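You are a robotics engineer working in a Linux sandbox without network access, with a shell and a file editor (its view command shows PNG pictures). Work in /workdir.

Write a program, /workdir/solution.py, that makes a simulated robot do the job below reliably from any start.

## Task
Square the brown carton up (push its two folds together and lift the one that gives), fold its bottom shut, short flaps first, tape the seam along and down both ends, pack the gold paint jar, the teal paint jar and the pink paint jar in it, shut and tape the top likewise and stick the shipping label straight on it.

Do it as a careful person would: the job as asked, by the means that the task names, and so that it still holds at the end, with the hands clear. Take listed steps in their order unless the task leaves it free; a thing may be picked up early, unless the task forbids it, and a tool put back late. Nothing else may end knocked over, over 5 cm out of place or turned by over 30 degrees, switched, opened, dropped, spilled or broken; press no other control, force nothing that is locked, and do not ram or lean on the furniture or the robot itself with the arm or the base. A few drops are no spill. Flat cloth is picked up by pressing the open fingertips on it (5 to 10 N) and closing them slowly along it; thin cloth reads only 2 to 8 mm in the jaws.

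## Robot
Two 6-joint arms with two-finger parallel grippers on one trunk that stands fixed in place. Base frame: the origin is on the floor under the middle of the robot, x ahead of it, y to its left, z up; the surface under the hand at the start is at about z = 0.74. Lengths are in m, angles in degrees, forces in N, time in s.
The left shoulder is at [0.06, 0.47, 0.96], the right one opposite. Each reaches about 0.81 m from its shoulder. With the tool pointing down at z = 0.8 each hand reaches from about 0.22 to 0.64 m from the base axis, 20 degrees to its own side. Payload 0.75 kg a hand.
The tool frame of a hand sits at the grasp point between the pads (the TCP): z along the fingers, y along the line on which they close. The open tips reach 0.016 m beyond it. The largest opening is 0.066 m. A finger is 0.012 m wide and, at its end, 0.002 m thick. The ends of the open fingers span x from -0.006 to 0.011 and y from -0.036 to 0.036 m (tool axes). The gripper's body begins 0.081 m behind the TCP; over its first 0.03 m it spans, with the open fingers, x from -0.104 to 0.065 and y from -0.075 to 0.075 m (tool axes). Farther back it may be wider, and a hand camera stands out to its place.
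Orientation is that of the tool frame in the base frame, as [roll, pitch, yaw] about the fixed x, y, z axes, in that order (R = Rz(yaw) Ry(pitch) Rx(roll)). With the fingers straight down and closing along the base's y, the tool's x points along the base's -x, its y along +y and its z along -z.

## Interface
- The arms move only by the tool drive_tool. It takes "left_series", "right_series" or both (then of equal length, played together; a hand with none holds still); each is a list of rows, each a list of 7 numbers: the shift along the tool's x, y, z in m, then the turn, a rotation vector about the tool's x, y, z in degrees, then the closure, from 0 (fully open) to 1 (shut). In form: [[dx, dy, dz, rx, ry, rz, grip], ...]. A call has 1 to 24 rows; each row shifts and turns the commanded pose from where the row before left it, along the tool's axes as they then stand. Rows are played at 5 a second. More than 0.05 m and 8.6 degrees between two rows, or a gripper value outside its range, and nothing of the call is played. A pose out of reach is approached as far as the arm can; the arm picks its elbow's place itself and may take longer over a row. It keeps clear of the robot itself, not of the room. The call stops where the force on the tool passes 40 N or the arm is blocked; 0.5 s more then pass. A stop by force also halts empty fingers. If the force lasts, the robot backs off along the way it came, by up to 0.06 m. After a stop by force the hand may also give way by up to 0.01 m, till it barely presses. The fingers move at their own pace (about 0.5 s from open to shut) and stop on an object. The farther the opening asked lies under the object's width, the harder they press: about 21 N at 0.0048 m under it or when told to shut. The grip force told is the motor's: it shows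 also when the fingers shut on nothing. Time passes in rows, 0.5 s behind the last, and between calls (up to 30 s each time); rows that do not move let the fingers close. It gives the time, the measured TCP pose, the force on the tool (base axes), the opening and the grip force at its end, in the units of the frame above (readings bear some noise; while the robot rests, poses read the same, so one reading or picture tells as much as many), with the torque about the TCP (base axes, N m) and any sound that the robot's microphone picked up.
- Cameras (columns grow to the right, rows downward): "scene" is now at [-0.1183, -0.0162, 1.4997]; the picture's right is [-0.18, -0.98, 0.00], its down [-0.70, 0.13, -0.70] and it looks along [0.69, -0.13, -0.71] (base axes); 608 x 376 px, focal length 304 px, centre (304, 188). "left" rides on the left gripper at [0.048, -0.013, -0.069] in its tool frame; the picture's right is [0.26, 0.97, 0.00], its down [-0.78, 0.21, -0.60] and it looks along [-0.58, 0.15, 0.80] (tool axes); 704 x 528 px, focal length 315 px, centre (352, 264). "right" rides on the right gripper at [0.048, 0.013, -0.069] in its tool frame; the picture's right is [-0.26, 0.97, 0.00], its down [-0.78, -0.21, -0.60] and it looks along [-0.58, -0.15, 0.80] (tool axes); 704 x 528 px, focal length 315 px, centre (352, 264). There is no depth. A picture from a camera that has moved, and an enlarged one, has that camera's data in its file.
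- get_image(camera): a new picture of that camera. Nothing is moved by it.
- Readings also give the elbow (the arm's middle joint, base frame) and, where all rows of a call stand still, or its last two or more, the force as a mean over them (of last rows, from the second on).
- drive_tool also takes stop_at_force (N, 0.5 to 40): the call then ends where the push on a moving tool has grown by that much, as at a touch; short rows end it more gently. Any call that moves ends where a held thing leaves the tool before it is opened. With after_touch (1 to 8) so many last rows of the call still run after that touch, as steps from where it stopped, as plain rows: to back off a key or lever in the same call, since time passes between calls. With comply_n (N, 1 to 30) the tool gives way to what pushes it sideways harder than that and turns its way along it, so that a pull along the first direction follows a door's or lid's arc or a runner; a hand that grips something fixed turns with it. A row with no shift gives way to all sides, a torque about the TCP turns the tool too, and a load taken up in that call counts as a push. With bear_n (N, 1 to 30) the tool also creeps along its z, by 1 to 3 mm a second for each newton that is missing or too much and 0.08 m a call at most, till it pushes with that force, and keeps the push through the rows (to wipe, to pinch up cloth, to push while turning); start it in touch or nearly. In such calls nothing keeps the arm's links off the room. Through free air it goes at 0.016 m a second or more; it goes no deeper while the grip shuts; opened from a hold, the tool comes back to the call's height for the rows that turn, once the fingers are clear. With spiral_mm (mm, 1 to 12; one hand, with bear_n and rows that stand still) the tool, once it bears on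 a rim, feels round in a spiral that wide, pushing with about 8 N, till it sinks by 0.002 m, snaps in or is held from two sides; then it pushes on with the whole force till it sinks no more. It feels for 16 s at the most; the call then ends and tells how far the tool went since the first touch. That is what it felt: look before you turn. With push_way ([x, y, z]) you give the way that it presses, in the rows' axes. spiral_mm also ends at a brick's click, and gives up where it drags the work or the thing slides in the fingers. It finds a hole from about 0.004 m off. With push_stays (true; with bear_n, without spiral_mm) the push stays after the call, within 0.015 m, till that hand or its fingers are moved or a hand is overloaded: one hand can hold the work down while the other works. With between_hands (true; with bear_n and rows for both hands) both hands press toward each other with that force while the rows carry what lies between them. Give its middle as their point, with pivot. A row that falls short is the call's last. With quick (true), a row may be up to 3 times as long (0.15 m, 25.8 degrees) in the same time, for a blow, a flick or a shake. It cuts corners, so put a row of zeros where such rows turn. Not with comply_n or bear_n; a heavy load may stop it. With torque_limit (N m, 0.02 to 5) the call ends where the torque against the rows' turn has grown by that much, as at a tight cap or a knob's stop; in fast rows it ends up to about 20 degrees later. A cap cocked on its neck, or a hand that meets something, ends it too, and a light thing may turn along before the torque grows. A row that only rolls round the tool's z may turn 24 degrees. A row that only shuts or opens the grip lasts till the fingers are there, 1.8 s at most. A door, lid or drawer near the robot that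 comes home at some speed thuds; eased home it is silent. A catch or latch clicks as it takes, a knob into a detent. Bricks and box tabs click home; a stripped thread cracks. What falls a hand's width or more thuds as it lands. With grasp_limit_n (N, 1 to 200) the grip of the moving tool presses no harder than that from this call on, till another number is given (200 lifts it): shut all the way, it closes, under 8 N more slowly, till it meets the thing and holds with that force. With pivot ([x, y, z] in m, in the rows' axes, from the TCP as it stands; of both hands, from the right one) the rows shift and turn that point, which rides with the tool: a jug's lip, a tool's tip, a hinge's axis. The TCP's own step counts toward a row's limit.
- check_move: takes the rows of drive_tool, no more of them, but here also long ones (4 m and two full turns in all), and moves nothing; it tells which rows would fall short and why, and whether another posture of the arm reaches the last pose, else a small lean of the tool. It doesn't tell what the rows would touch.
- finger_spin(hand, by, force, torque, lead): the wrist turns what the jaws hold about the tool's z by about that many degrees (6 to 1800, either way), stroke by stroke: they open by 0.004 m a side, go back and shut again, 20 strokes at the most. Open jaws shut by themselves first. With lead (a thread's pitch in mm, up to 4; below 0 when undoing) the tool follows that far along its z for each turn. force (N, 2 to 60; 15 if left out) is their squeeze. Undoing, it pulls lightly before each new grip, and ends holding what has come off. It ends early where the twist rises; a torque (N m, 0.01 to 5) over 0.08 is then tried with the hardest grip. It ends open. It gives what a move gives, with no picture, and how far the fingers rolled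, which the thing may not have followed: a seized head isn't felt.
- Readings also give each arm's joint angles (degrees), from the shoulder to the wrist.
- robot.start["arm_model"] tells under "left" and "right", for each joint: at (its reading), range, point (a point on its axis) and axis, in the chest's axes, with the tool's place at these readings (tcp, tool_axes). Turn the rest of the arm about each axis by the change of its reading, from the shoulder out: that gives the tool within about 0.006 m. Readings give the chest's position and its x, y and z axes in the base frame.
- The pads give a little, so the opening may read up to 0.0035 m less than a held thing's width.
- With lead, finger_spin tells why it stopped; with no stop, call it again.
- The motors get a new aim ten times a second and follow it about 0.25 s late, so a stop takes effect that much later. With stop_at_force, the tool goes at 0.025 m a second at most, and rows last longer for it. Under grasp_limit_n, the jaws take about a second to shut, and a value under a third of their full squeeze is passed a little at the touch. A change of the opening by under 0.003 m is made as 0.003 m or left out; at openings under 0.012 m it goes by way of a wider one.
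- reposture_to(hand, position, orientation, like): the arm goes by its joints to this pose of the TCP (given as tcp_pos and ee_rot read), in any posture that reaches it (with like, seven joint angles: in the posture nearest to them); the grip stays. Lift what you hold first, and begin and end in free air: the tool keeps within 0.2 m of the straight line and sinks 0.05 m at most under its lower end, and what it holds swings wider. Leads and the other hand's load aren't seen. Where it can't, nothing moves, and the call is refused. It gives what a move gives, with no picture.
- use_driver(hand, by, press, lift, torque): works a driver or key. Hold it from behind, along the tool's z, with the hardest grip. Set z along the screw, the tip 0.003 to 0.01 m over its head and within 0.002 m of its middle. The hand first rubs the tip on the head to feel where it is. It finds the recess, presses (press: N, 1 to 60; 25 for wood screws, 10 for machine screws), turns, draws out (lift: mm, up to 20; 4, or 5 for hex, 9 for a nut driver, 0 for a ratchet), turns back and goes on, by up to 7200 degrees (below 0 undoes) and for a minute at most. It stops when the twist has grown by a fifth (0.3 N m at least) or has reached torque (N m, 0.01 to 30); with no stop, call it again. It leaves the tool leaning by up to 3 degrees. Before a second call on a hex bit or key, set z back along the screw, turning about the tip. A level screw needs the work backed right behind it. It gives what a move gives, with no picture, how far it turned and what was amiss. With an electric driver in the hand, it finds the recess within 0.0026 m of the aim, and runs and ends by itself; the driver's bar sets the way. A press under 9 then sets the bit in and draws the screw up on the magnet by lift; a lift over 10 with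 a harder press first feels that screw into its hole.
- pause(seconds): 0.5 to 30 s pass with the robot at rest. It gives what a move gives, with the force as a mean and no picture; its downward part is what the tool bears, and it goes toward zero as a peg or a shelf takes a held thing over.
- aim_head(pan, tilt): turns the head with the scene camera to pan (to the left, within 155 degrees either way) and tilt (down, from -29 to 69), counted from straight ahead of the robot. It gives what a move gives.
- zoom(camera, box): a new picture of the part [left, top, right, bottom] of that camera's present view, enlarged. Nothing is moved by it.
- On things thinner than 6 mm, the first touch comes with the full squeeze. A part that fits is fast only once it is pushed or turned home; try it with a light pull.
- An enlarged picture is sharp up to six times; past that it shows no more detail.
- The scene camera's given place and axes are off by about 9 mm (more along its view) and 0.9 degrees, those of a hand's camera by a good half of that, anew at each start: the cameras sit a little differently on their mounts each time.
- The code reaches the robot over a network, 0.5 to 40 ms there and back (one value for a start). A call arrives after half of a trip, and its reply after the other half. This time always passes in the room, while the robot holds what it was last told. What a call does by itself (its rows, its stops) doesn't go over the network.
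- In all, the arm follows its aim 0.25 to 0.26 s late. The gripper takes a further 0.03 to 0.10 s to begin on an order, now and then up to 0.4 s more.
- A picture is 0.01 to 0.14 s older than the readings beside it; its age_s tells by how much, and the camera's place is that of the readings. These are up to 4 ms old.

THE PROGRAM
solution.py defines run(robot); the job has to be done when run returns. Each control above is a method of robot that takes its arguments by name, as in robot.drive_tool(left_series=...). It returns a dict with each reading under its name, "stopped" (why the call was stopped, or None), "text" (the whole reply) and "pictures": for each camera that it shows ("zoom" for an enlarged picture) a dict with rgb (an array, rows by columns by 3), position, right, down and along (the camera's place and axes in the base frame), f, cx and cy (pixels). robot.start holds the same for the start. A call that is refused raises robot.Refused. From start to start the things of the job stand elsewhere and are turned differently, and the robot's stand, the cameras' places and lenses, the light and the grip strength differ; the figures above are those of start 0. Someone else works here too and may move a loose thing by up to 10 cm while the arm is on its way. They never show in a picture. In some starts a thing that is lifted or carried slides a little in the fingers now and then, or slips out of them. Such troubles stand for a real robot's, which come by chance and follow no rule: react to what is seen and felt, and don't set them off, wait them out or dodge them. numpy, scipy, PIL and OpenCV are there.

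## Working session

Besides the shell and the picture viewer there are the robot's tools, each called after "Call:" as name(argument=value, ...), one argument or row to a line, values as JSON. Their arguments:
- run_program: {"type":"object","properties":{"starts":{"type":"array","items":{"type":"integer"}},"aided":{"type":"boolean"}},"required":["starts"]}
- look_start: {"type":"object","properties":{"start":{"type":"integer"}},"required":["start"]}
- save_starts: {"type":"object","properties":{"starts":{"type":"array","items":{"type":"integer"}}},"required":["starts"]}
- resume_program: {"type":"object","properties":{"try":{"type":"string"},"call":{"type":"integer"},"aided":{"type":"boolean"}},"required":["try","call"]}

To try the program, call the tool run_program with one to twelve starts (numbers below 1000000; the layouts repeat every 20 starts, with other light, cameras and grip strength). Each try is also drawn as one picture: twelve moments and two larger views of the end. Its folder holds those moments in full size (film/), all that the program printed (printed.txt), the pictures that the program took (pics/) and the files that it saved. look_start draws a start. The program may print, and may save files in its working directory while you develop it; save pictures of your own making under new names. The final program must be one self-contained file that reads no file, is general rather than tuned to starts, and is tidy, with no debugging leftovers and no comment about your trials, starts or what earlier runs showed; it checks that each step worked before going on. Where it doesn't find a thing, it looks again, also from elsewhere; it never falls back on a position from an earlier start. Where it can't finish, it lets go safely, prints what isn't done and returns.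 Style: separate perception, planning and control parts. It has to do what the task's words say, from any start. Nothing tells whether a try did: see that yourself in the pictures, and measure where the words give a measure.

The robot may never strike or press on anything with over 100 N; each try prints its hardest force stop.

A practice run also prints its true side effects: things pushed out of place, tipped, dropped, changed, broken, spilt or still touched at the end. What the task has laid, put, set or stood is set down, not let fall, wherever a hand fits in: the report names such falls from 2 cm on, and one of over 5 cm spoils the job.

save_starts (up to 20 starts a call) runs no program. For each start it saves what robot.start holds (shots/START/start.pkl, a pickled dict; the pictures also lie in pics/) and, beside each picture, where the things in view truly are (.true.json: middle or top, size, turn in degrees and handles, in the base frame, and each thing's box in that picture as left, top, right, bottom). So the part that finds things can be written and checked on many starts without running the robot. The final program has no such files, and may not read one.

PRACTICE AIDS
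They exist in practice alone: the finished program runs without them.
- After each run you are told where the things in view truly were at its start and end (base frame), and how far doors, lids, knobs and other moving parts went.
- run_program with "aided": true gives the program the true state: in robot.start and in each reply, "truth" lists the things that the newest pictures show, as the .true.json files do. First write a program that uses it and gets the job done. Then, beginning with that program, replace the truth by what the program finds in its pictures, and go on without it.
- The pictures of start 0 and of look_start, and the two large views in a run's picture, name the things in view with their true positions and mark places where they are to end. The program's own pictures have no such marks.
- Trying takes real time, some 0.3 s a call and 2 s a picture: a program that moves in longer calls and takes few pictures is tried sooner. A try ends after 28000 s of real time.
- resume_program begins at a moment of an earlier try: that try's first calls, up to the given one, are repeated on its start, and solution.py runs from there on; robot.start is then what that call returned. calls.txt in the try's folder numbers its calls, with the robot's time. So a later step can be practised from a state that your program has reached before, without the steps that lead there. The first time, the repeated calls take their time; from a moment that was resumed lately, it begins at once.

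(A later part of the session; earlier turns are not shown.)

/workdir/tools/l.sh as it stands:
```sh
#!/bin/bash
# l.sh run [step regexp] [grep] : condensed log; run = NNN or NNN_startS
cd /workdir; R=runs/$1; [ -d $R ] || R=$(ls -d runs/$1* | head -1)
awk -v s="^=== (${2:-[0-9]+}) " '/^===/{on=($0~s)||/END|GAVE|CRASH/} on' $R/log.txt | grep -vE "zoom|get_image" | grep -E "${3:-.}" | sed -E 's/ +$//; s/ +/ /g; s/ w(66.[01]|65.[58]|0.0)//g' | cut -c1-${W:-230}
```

View /workdir/v/a.png

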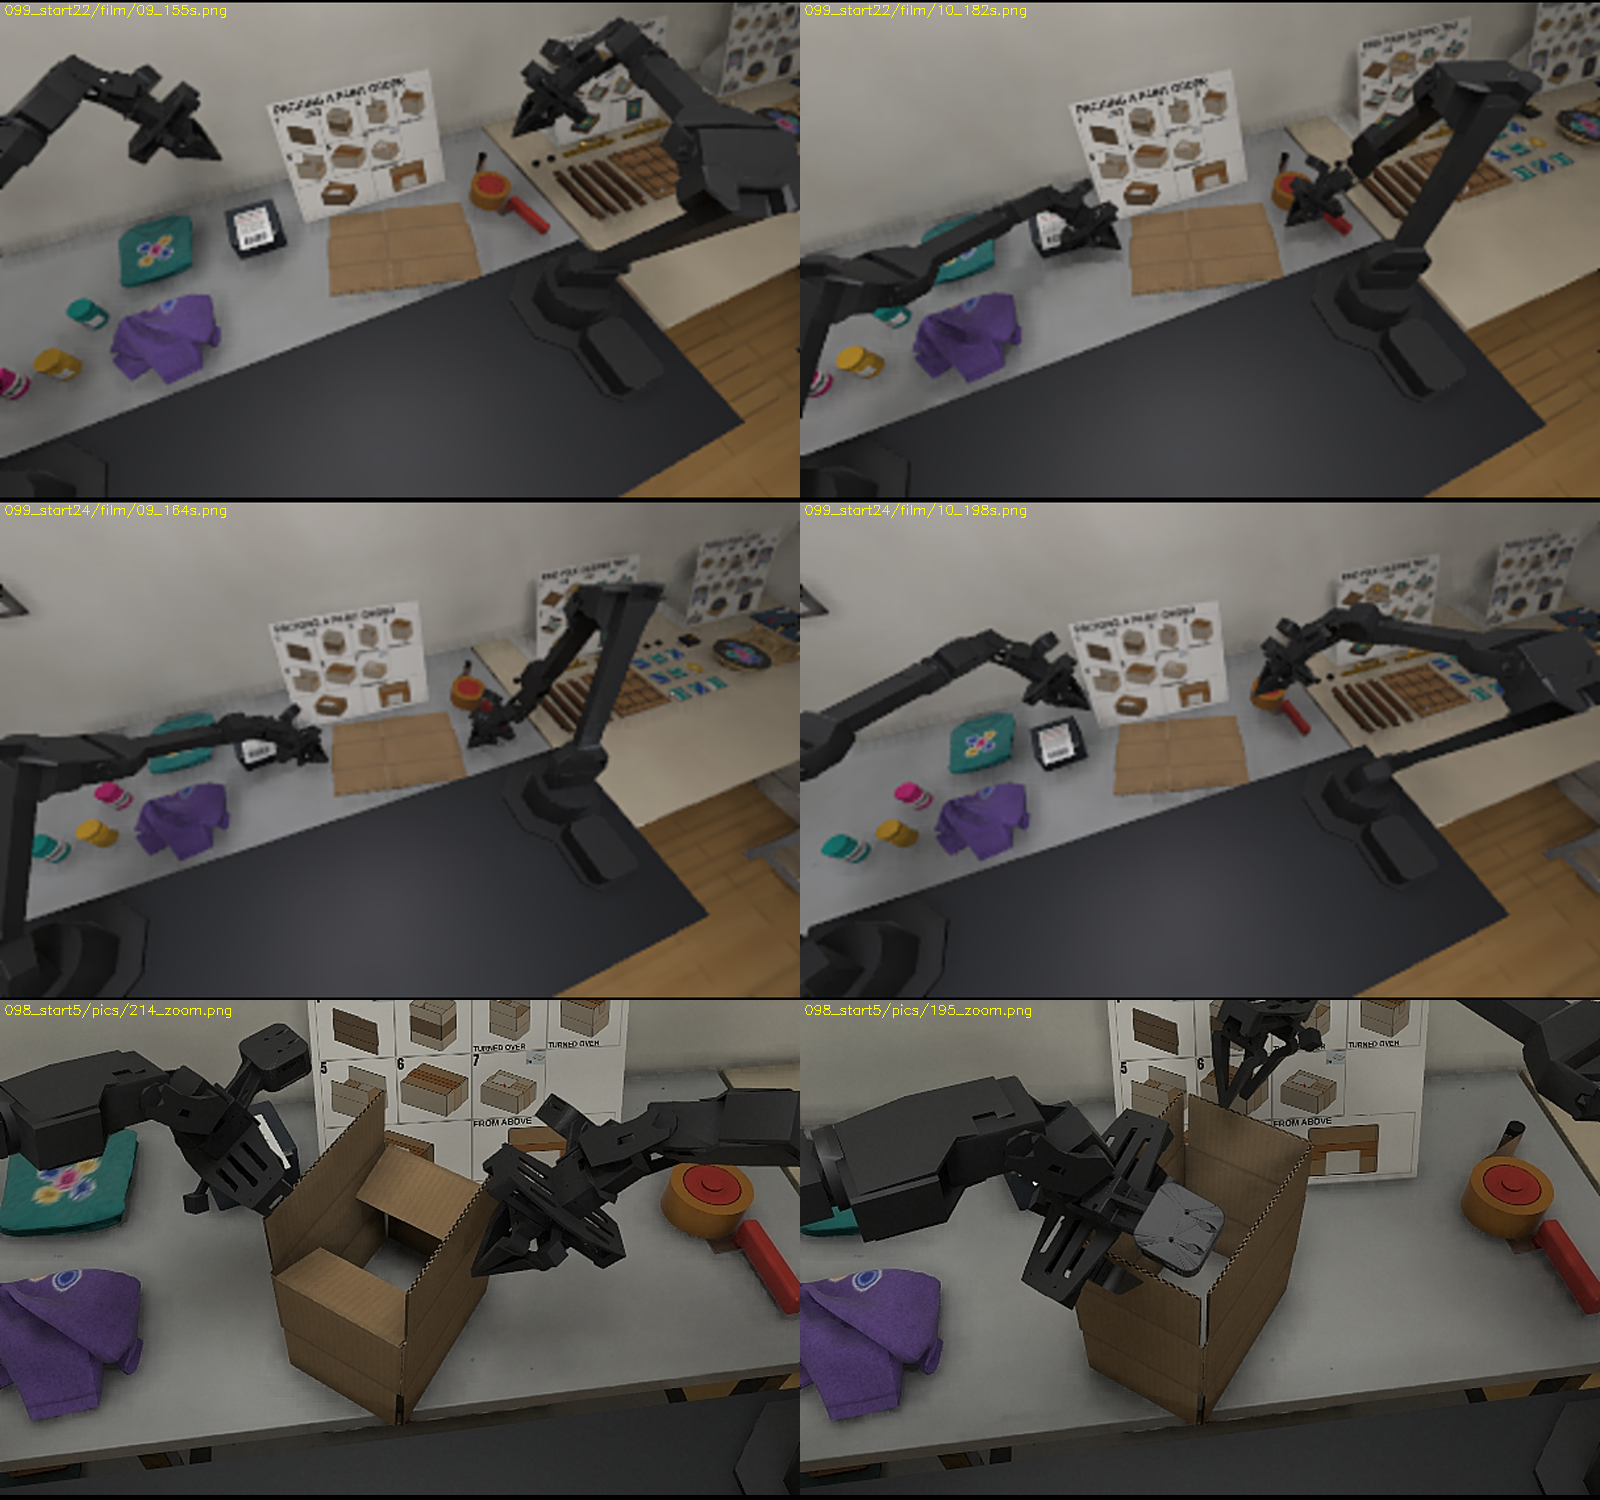

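```bash
cd /workdir && cat > tools/c.sh <<'EOF'
#!/bin/bash
# c.sh run stepregex [grep] : log with runs of feel-steps and travel collapsed
W=${W:-200} /workdir/tools/l.sh "$1" "$2" "$3" | grep -vE "let_go|p\[-?[0-9]+ -?[0-9]+ 1[12][0-9]{2}\].*(\|\| *)?$" | sed -E 's/ [a-z_]+:([0-9]+)/ :\1/' | awk '{k=$2; if(k==p&&k~/^:/){h=$0;n++} else {if(n)print h; n=0; print}; p=k} END{if(n)print h}'
EOF
chmod +x tools/c.sh; for s in 20 23; do echo "#### $s"; tools/c.sh 099_start$s "[56]" | tail -22; done; for s in 27 28; do echo "#### $s"; tools/c.sh 099_start$s "6"; done
```

```text
#### 20
#146 :1556 |r p[344 -374 772] e[6 -12 -2] F[-7 -19 2] || C[354 -175 753] hrt[-7 -90 0] sk83
#147 :1562 |r p[343 -362 816] e[5 -6 -2] F[1 -8 -8] || C[352 -169 775] hrt[-8 -90 0] sk66
#148 :1582 |r p[352 -262 904] e[2 -1 1] F[-8 -6 2] || C[352 -125 819] hrt[-8 -90 -1] sk11
#149 :1583 |l p[381 6 810] e[0 3 -5] F[6 -4 -8] || C[347 -130 846] hrt[-5 -90 -15] sk-5
#150 :1584 |l p[384 9 764] e[2 0 1] F[-3 6 3] |r p[353 -256 905] e[2 1 3] F[8 3 0] || C[353 -123 818] hrt[-9 -90 0] sk8
#151 :1584 |l p[385 8 762] e[2 0 1] F[-8 8 3] |r p[352 -261 904] e[2 0 2] F[8 4 -1] || C[353 -126 818] hrt[-9 -90 0] sk9
#152 :1586 |r p[339 -364 874] e[2 -1 0] F[8 1 -4] || C[348 -157 805] hrt[-9 -90 0] sk36
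#153 :1587 |l p[383 32 778] e[-2 2 -2] F[7 -9 -7]
>> saw carton [347 -155] h-9.9 roll-90 sk33.6 fl0 ERR [-1 1 1] h-0.7 sk-2.2
=== 6 stand the carton up (after call 159, t=262.9, real 429)
>> saw carton [348 -155] h-9.9 roll-90 sk33.6 fl0 ERR [0 1 1] h-0.7 sk-2.2
>> plan_standing C[337 47]h38 63.0 strain 0.91 (1s)
#163 :1596 |l p[228 -56 856] e[-3 -1 -2] F[0 -1 4] w65.9 || C[346 -161 790] hrt[-14 -90 0] sk51
#164 :1597 |l p[242 -46 838] e[-2 0 -1] F[2 -18 -3] w65.9 || C[351 -162 783] hrt[-20 -90 0] sk58
>> SAYS Trying to stand the carton up: the carton was moved.
>> saw carton [351 -160] h-20.4 roll-90 sk56.9 fl0 ERR [0 1 1] h-0.1 sk-1.1
>> plan_standing C[338 47]h44 81.0 strain 2.19 (2s)
#175 :1596 |l p[393 164 1095] e[1 -2 3] F[-9 11 -8] w65.9 || C[351 -162 783] hrt[-20 -90 0] sk58
#176 :1596 |l p[265 -28 797] e[-3 -1 2] F[1 -3 5] w65.9 || C[351 -168 764] hrt[-19 -90 0] sk74
#177 :1597 |l p[277 -9 782] e[-2 0 0] F[5 -16 -3] w65.9 || C[354 -165 754] hrt[-21 -90 0] sk82
>> SAYS Trying to stand the carton up: the carton was moved.
=== GAVE UP
#### 23
#130 :1583 |l p[412 96 799] e[0 3 -5] F[9 -4 -9] || C[395 -32 849] hrt[-13 -89 -15] sk-6
#131 :1584 |l p[416 100 752] e[1 1 0] F[-7 6 4] |r p[351 -151 913] e[1 0 1] F[7 7 -1] || C[396 -28 819] hrt[-14 -90 0] sk6
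#132 :1584 |l p[415 99 750] e[1 0 1] F[-6 5 5] |r p[350 -156 912] e[1 0 1] F[8 7 -1] || C[395 -31 818] hrt[-14 -90 0] sk8
#133 :1586 |r p[324 -255 883] e[1 0 0] F[7 6 -4] || C[387 -65 804] hrt[-14 -90 0] sk37
#134 :1587 |l p[418 121 767] e[-1 1 -2] F[8 -7 -7]
>> saw carton [384 -69] h-13.6 roll-90 sk35.5 fl0 ERR [-2 -4 1] h0.0 sk-1.6
=== 6 stand the carton up (after call 139, t=233.2, real 379)
>> saw carton [385 -69] h-13.6 roll-90 sk35.5 fl0 ERR [-1 -4 1] h0.0 sk-1.6
>> plan_standing C[345 10]h34 51.75 strain 0.05 (1s)
#143 :1596 |l p[267 34 859] e[-2 -1 1] F[0 -2 4] || C[381 -61 791] hrt[-19 -90 0] sk51 bbf=3
#144 :1597 |l p[282 41 842] e[-5 -2 0] F[-4 -2 5] || C[382 -63 781] hrt[-20 -90 0] sk61
#145 :1598 |l p[285 42 840] e[-2 -1 -2] F[-5 4 3] || C[382 -63 780] hrt[-20 -90 0] sk60
>> SAYS Trying to stand the carton up: the carton was moved.
>> saw carton [379 -64] h-19.6 roll-90 sk57.6 fl0 ERR [-1 -4 1] h-0.3 sk-0.7
>> plan_standing C[345 40]h48 67.5 strain 0.60 (1s)
#156 :1596 |l p[414 184 1093] e[-2 1 1] F[-8 10 -6] || C[381 -60 783] hrt[-19 -90 0] sk58
#157 :1596 |l p[277 38 817] e[-1 -1 2] F[1 -2 4] || C[374 -57 767] hrt[-22 -90 0] sk72
#158 :1597 |l p[285 49 804] e[-8 -5 1] F[-4 -6 4] || C[373 -56 763] hrt[-23 -90 0] sk75
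#159 :1598 |l p[286 52 802] e[-7 -2 -1] F[-7 -4 6] || C[371 -53 762] hrt[-24 -90 0] sk76
#160 :1598 |l p[292 54 802] e[-1 0 -1] F[-11 7 4] || C[369 -50 762] hrt[-25 -90 0] sk76 lbf=-4
>> SAYS Trying to stand the carton up: the carton was moved.
=== GAVE UP
#### 27
=== 6 stand the carton up (after call 129, t=217.4, real 373)
>> saw carton [374 -171] h-11.9 roll-90 sk38.9 fl0 ERR [0 0 1] h-0.9 sk-1.8
>> plan_standing C[326 62]h32 55.5 strain 1.46 (1s)
#133 :1596 |l p[253 -71 852] e[-2 2 0] F[0 -2 4] || C[374 -171 801] hrt[-11 -90 0] sk41
#134 :1597 |l p[270 -63 837] e[-2 0 0] F[3 -19 -2]
#137 :1600 |l p[279 -16 911] e[-1 0 1] F[-1 2 -6] || C[395 -187 800] hrt[-5 -90 0] sk42
>> SAYS Trying to stand the carton up: the carton is not in the hand.
>> saw carton [396 -187] h-5.9 roll-90 sk41.1 fl0 ERR [0 0 0] h-0.5 sk-1.1
>> plan_standing C[356 25]h24 40.5 strain 3.51 (1s)
#147 :1596 |l p[260 -104 850] e[-1 -2 2] F[-2 24 2] || C[395 -187 800] hrt[-5 -90 0] sk42
#148 :1597 |l p[281 -94 835] e[-1 0 -2] F[2 -26 -5]
#151 :1600 |l p[303 -44 914] e[-1 0 -4] F[0 1 -7] w2.4 || C[394 -159 855] hrt[-2 -75 -4] sk8
#152 :1602 |l p[338 134 979] e[1 0 -2] F[12 -10 1] w2.4 || C[371 12 877] hrt[26 -1 5] sk25 lbf=-5
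#153 :1603 |l p[337 134 977] e[0 0 0] F[13 -10 8] w2.4 || C[369 12 876] hrt[26 0 5] sk25 ftf=3 lbf=-5
#155 :1603 |l p[338 135 974] e[1 1 4] F[10 -6 14] w2.4 || C[368 11 873] hrt[27 2 5] sk25 ftf=8 lbf=-5
#156 :1604 |l p[338 135 1023] e[1 1 -2] F[0 1 -6] || C[367 14 864] hrt[26 0 0] sk26
>> saw carton [368 14] h26.1 roll0 sk27.6 fl0 ERR [1 0 -1] h0.6 sk1.1
=== GAVE UP
#### 28
=== 6 stand the carton up (after call 107, t=174.9, real 279)
>> saw carton [390 -73] h-9.1 roll-90 sk38.5 fl0 ERR [0 -2 1] h-0.3 sk-1.6
>> plan_standing C[345 25]h34 54.75 strain 0.02 (1s)
#111 :1596 |l p[267 20 853] e[0 1 0] F[0 -1 4] w65.6 || C[391 -72 801] hrt[-9 -90 0] sk40
#112 :1597 |l p[284 29 836] e[0 0 -1] F[0 -2 3] w65.6
#115 :1600 |l p[293 55 909] e[0 0 -1] F[0 0 -5] || C[456 -90 799] hrt[3 -90 0] sk43
>> SAYS Trying to stand the carton up: the carton is not in the hand.
>> saw carton [456 -91] h2.1 roll-90 sk42.2 fl0 ERR [0 -1 1] h-0.5 sk-0.9
>> plan_standing C[352 25]h26 44.25 strain 0.07 (1s)
#125 :1596 |l p[311 -29 848] e[-2 -1 1] F[0 -2 4] w65.6 || C[456 -90 799] hrt[3 -90 0] sk43
#126 :1597 |l p[330 -16 834] e[0 0 0] F[4 -17 -6] w65.6
#129 :1600 |l p[340 24 914] e[0 0 -1] F[0 -1 -7] w2.4 || C[437 -86 853] hrt[1 -76 -5] sk11
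#130 :1602 |l p[326 133 984] e[1 0 2] F[-3 1 0] w2.4 || C[343 19 870] hrt[25 -1 3] sk26 lbf=-4
#131 :1603 |l p[327 134 981] e[1 1 3] F[-1 2 9] w2.4 || C[350 23 869] hrt[30 1 3] sk32 lbf=-3
#132 :1603 |l p[326 134 981] e[1 1 6] F[5 -2 14] w2.4 || C[350 23 868] hrt[31 1 3] sk32 lbf=-3
#133 :1604 |l p[327 134 1028] e[2 1 -1] F[2 0 -5] || C[351 19 864] hrt[31 0 0] sk32
>> saw carton [352 19] h31.4 roll0 sk32.5 fl0 ERR [1 0 -1] h0.7 sk0.4
=== GAVE UP
```

```bash
cd /workdir && wc -l src/* && ls tools
```

```text
  182 src/a_geom.py
  138 src/b_things.py
  340 src/c_percept.py
  479 src/d_plan.py
  208 src/e_control.py
  509 src/f_job.py
  141 src/z_dev.py
 1997 total
b.sh
c.sh
calib0.py
calib1.py
calib2.py
calib3.py
colours.py
common.py
dry.py
fr.py
g1.py
g2.py
g3.py
j1.py
l.sh
last.sh
layouts.py
m.sh
mont.py
pt.py
pt1.py
pt2.py
s.sh
show.sh
st.py
study.py
terms.py
```

```bash
cd /workdir && cat src/a_geom.py src/b_things.py
```

```text
import re
from dataclasses import dataclass, replace
from functools import cached_property, lru_cache

import cv2
import numpy as np
from scipy import ndimage, optimize
from scipy.spatial.transform import Rotation

# =====================================================================================================
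# Geometry
# =====================================================================================================

UP = np.array([0.0, 0.0, 1.0])


def vec(*parts):
    return np.array(parts, float)


def sin(degrees):
    return np.sin(np.radians(degrees))


def cos(degrees):
    return np.cos(np.radians(degrees))


def atan(y, x):
    return np.degrees(np.arctan2(y, x))


def norm(v):
    return float(np.linalg.norm(v))


def unit(v):
    return np.asarray(v, float) / norm(v)


def wrap(degrees, period=360):
    return (degrees + period / 2) % period - period / 2


def turn(rotation_vector):
    """Rotation matrix of a rotation vector in degrees."""
    return cv2.Rodrigues(np.radians(np.asarray(rotation_vector, float)))[0]


def turn_of(matrix):
    return np.degrees(Rotation.from_matrix(matrix).as_rotvec())


def rx(degrees):
    return turn((degrees, 0, 0))


def ry(degrees):
    return turn((0, degrees, 0))


def rz(degrees):
    return turn((0, 0, degrees))


def axes(z, y=None, x=None):
    """Axes with the given z, and with y or x as near to the given one as that allows."""
    z = unit(z)
    if y is None:
        y = np.cross(z, x)
    x = unit(np.cross(y, z))
    return np.column_stack([x, np.cross(z, x), z])


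class Pose:
    """A place and axes; also a frame in which points and other poses are given."""

    def __init__(self, p, R=np.eye(3)):
        self.p, self.R = np.array(p, float), np.array(R, float)

    def __matmul__(self, other):
        if isinstance(other, Pose):
            return Pose(self @ other.p, self.R @ other.R)
        return self.p + np.asarray(other, float) @ self.R.T

    def inverse(self):
        return Pose(-self.R.T @ self.p, self.R.T)

    def shifted(self, *shift):
        return Pose(self.p + np.ravel(shift), self.R)

    def toward(self, other, share):
        return Pose(self.p + share * (other.p - self.p), self.R @ turn(share * turn_of(self.R.T @ other.R)))

    @property
    def yaw(self):
        return atan(self.R[1, 0], self.R[0, 0])


# ----- the arms ---------------------------------------------------------------------------------------

HANDS = ("left", "right")
SIDE = {"left": 1, "right": -1}
UPPER_ARM, FOREARM, HAND, ELBOW_OFFSET = 0.3059, 0.3, 0.1997, 11.31
JOINT_RANGE = np.array([[-175, 175], [-104, 70], [2, 178], [-175, 175], [-105, 126], [-175, 175]], float)


def shoulder(hand):
    return vec(0.06, 0.47 * SIDE[hand], 0.96)


def tool_at(hand, joints):
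    """Forward kinematics."""
    swing, lift, elbow, twist, bend, roll = joints
    s = -SIDE[hand]
    forearm = rz(s * swing) @ ry(lift + elbow - 90)
    wrist = shoulder(hand) + rz(s * swing) @ ry(lift + ELBOW_OFFSET) @ UP * UPPER_ARM + forearm[:, 0] * FOREARM
    R = forearm @ rx(s * twist) @ ry(bend) @ rx(s * roll) @ ry(90)
    return Pose(wrist + R[:, 2] * HAND, R)


def joints_for(hand, pose):
    """Inverse kinematics with the elbow up and the wrist bent forward, for a pose within reach."""
    s = -SIDE[hand]
    wrist = pose.p - pose.R[:, 2] * HAND - shoulder(hand)
    swing, out, reach = atan(wrist[1], wrist[0]), norm(wrist[:2]), norm(wrist)
    inner = np.degrees(np.arccos((UPPER_ARM ** 2 + reach ** 2 - FOREARM ** 2) / (2 * UPPER_ARM * reach)))
    lean = atan(out, wrist[2]) - inner
    pitch = atan(UPPER_ARM * cos(lean) - wrist[2], out - UPPER_ARM * sin(lean))
    M = (rz(swing) @ ry(pitch)).T @ pose.R @ ry(-90)
    bend = np.degrees(np.arccos(np.clip(M[0, 0], -1, 1)))
    lift = lean - ELBOW_OFFSET
    return vec(s * swing, lift, pitch + 90 - lift, s * atan(M[1, 0], -M[2, 0]), bend, s * atan(M[0, 1], M[0, 2]))


def within_reach(hand, pose):
    """The pose itself, or the nearest one with the same axes that the arm reaches."""
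    wrist = pose @ (0, 0, -HAND) - shoulder(hand)
    return pose.shifted(unit(wrist) * np.clip(norm(wrist), 0.06, UPPER_ARM + FOREARM - 0.006) - wrist)


def flip_wrist(joints):
    """The other posture of the wrist for the same pose."""
    return wrap(joints * vec(1, 1, 1, 1, -1, 1) + vec(0, 0, 0, 180, 0, 180))


def joints_near(hand, pose, like):
    joints = joints_for(hand, within_reach(hand, pose))
    return min((joints, flip_wrist(joints)), key=lambda option: norm(option - like))


def between(poses, step=0.02, swing=5.0):
    """The poses with more of them in between."""
    path = [poses[0]]
    for first, second in zip(poses, poses[1:]):
        way = first.inverse() @ second
        count = int(np.ceil(max(norm(way.p) / step, norm(turn_of(way.R)) / swing, 1e-9)))
        path += [first.toward(second, (k + 1) / count) for k in range(count)]
    return path


def wrist_travel(hand, first, second):
    """Degrees that the forearm would twist between two poses at its fastest pace; it whirls near a straight wrist."""
    twists = [joints_for(hand, within_reach(hand, first.toward(second, k / 4)))[3] for k in range(5)]
    return 4 * np.abs(wrap(np.diff(twists), 180)).max()


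def postures(hand, poses):
    """The joints along the poses, for each of the wrist's two postures; the arm keeps the one that it begins in."""
    joints = np.array([joints_for(hand, within_reach(hand, pose)) for pose in poses])
    return [np.unwrap(each, period=360, axis=0) for each in (joints, flip_wrist(joints))]


def joint_spare(joints):
    """Degrees to the nearest joint limit."""
    return float(np.minimum(joints - JOINT_RANGE[:, 0], JOINT_RANGE[:, 1] - joints).min())


def least_bend(joints):
    """Degrees by which the wrist stays bent on its way through the joints; near straight, the forearm whirls."""
    bends = joints[:, 4] * np.exp(1j * np.radians(joints[:, 3]))
    return float(np.abs(np.interp(np.linspace(0, len(bends) - 1, 12 * len(bends)), range(len(bends)), bends)).min())
# ----- the things -------------------------------------------------------------------------------------
# A shape is a list of convex parts, each an array of its corners.

TABLE = 0.74
PLATE_FRONT, PLATE_REAR, PLATE_SIDE, PLATE_TOP = 0.18, -0.24, 0.605, 0.83
JARS = ("gold", "teal", "pink")
JAR_RADIUS, JAR_HEIGHT = 0.024, 0.064
LENGTH, WIDTH, DEPTH, FLAP, CARD = 0.22, 0.15, 0.096, 0.075, 0.0035
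LABEL_LENGTH, LABEL_WIDTH, FEEDER_TOP = 0.114, 0.076, 0.815


def block(xs, ys, zs):
    return np.array([(x, y, z) for x in xs for y in ys for z in zs], float)


def cylinder(x, y, radius, zs):
    return np.array([(x + radius * cos(a), y + radius * sin(a), z) for a in range(0, 360, 15) for z in zs])


def placed(pose, shape):
    return [pose @ part for part in shape]


def on_table(x, y, yaw=0.0, height=0.0):
    return Pose((x, y, TABLE + height), rz(yaw))


JAR = [cylinder(0, 0, 0.0238, (0.003, 0.043)), cylinder(0, 0, 0.0225, (0.05, JAR_HEIGHT))]
LABEL = [block((-LABEL_LENGTH / 2, LABEL_LENGTH / 2), (-LABEL_WIDTH / 2, LABEL_WIDTH / 2), (0,))]
FEEDER = [block((-0.034, 0.086), (-0.06, 0.06), (TABLE - FEEDER_TOP, 0))]
LEAFLET = [np.array([(x, y, z) for x, z in ((0, 0), (0.134, 0.265)) for y in (-0.21, 0.21)])]
LEAFLET_BULK = [block((0.134 * k / 10, 0.19), (-0.21, 0.21), (0, 0.265 * (k + 0.5) / 10)) for k in range(10)]
PLATE = [block((PLATE_REAR, PLATE_FRONT), (-PLATE_SIDE, PLATE_SIDE), (PLATE_TOP - 0.03, PLATE_TOP))]

# The tape gun's frame: from the middle of the roller, x toward the nose, z up as the gun lies on the table.
GUN_AXIS_HEIGHT = 0.029
GUN_ROLL = [cylinder(-0.108, 0.06, 0.054, (-0.023, 0.025))]
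GUN_RED = [cylinder(-0.108, 0.06, 0.037, (0.026,)), block((-0.291, -0.166), (0.0235, 0.0435), (-0.017, 0.017))]
GUN = GUN_ROLL + GUN_RED + [cylinder(0, 0, 0.012, (-0.026, 0.026))]

# How far the short and the long flaps of one end are folded in.
FLAPS_OPEN, SHORTS_IN, HALF_SHUT, FLAPS_SHUT = (0, 0), (93, 0), (93, 45), (93, 90)
STANDING, LYING, UPSIDE_DOWN = 0, -90, -180
FLAT_SKEW = 88.0


def wall_frame(kind, side, skew):
    """The middle of a wall's inner face, y outward. Side 1 is the left short wall and the far long one."""
    if kind == "short":
        return Pose((-side * LENGTH / 2, 0, 0), rz(90 * side - skew))
    return Pose(side * WIDTH / 2 * vec(sin(skew), cos(skew), 0), rz(90 - 90 * side))


HINGE_HEIGHT = {"short": DEPTH / 2 - 0.004, "long": DEPTH / 2}


@lru_cache(maxsize=64)
def carton_panels(skew, flaps, other_flaps):
    panels = []
    for index, (kind, span) in enumerate((("short", WIDTH), ("long", LENGTH))):
        flap = block((0.0025 - span / 2, span / 2 - 0.0025), (0, CARD), (0, FLAP))
        parts = [block((-span / 2, span / 2), (0, CARD), (-DEPTH / 2, DEPTH / 2))]
        parts += [(Pose((0, 0, HINGE_HEIGHT[kind]), rx(angles[index])) @ flap) * (1, 1, end)
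                  for end, angles in ((1, flaps), (-1, other_flaps))]
        panels += [wall_frame(kind, side, skew) @ part for side in (1, -1) for part in parts]
    return np.array(panels)


@dataclass(frozen=True)
class Carton:
    """The carton, resting on the table.

    Its frame lies in its middle, with x along the seam toward the right hand and z toward the end that is worked on.
    That end is up while it stands and toward the robot while it lies. Skew is how far it is from square.
    """

    x: float
    y: float
    heading: float = 0.0
    roll: float = STANDING
    skew: float = 0.0
    flaps: tuple = FLAPS_OPEN
    other_flaps: tuple = FLAPS_OPEN

    def but(self, **changes):
        return replace(self, **changes)

    def at(self, place):
        return self.but(x=place[0], y=place[1], heading=place[2])

    def toward(self, other, share):
        return self.but(**{name: getattr(self, name) + share * (getattr(other, name) - getattr(self, name))
                           for name in ("x", "y", "heading", "roll", "skew")})

    @property
    def is_tube(self):
        """Whether the end that is not worked on is still open."""
        return self.other_flaps == FLAPS_OPEN

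    @property
    def may_shear(self):
        """It does unless it lies flat or an end is shut."""
        return self.skew != FLAT_SKEW and FLAPS_SHUT not in (self.flaps, self.other_flaps)

    @property
    def place(self):
        return vec(self.x, self.y, self.heading)

    @property
    def p(self):
        return self.pose.p

    @cached_property
    def pose(self):
        R = rz(self.heading) @ ry(self.roll) @ rz(-90)
        return Pose((self.x, self.y, TABLE - (carton_panels(self.skew, self.flaps, self.other_flaps) @ R[2]).min()), R)

    @property
    def shape(self):
        return self.pose @ carton_panels(self.skew, self.flaps, self.other_flaps)

    @property
    def rim(self):
        return self.pose @ Pose((0, 0, DEPTH / 2))

    def hinge(self, kind, hand):
        """On the crease of the flap that this hand works: y outward, z along the open flap."""
        return self.pose @ wall_frame(kind, SIDE[hand], self.skew) @ Pose((0, CARD / 2, HINGE_HEIGHT[kind]))

    @property
    def floor(self):
        """While it lies: on the table under the middle of its lower wall, x away from the robot."""
        return on_table(self.x, self.y, self.heading) @ Pose((0, WIDTH / 2 * sin(self.skew), 0))

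    def skewed(self, skew):
        """While it lies: with another skew and the lower wall left in its place."""
        x, y, _ = self.floor @ (0, -WIDTH / 2 * sin(skew), 0)
        return self.but(x=x, y=y, skew=skew)
```

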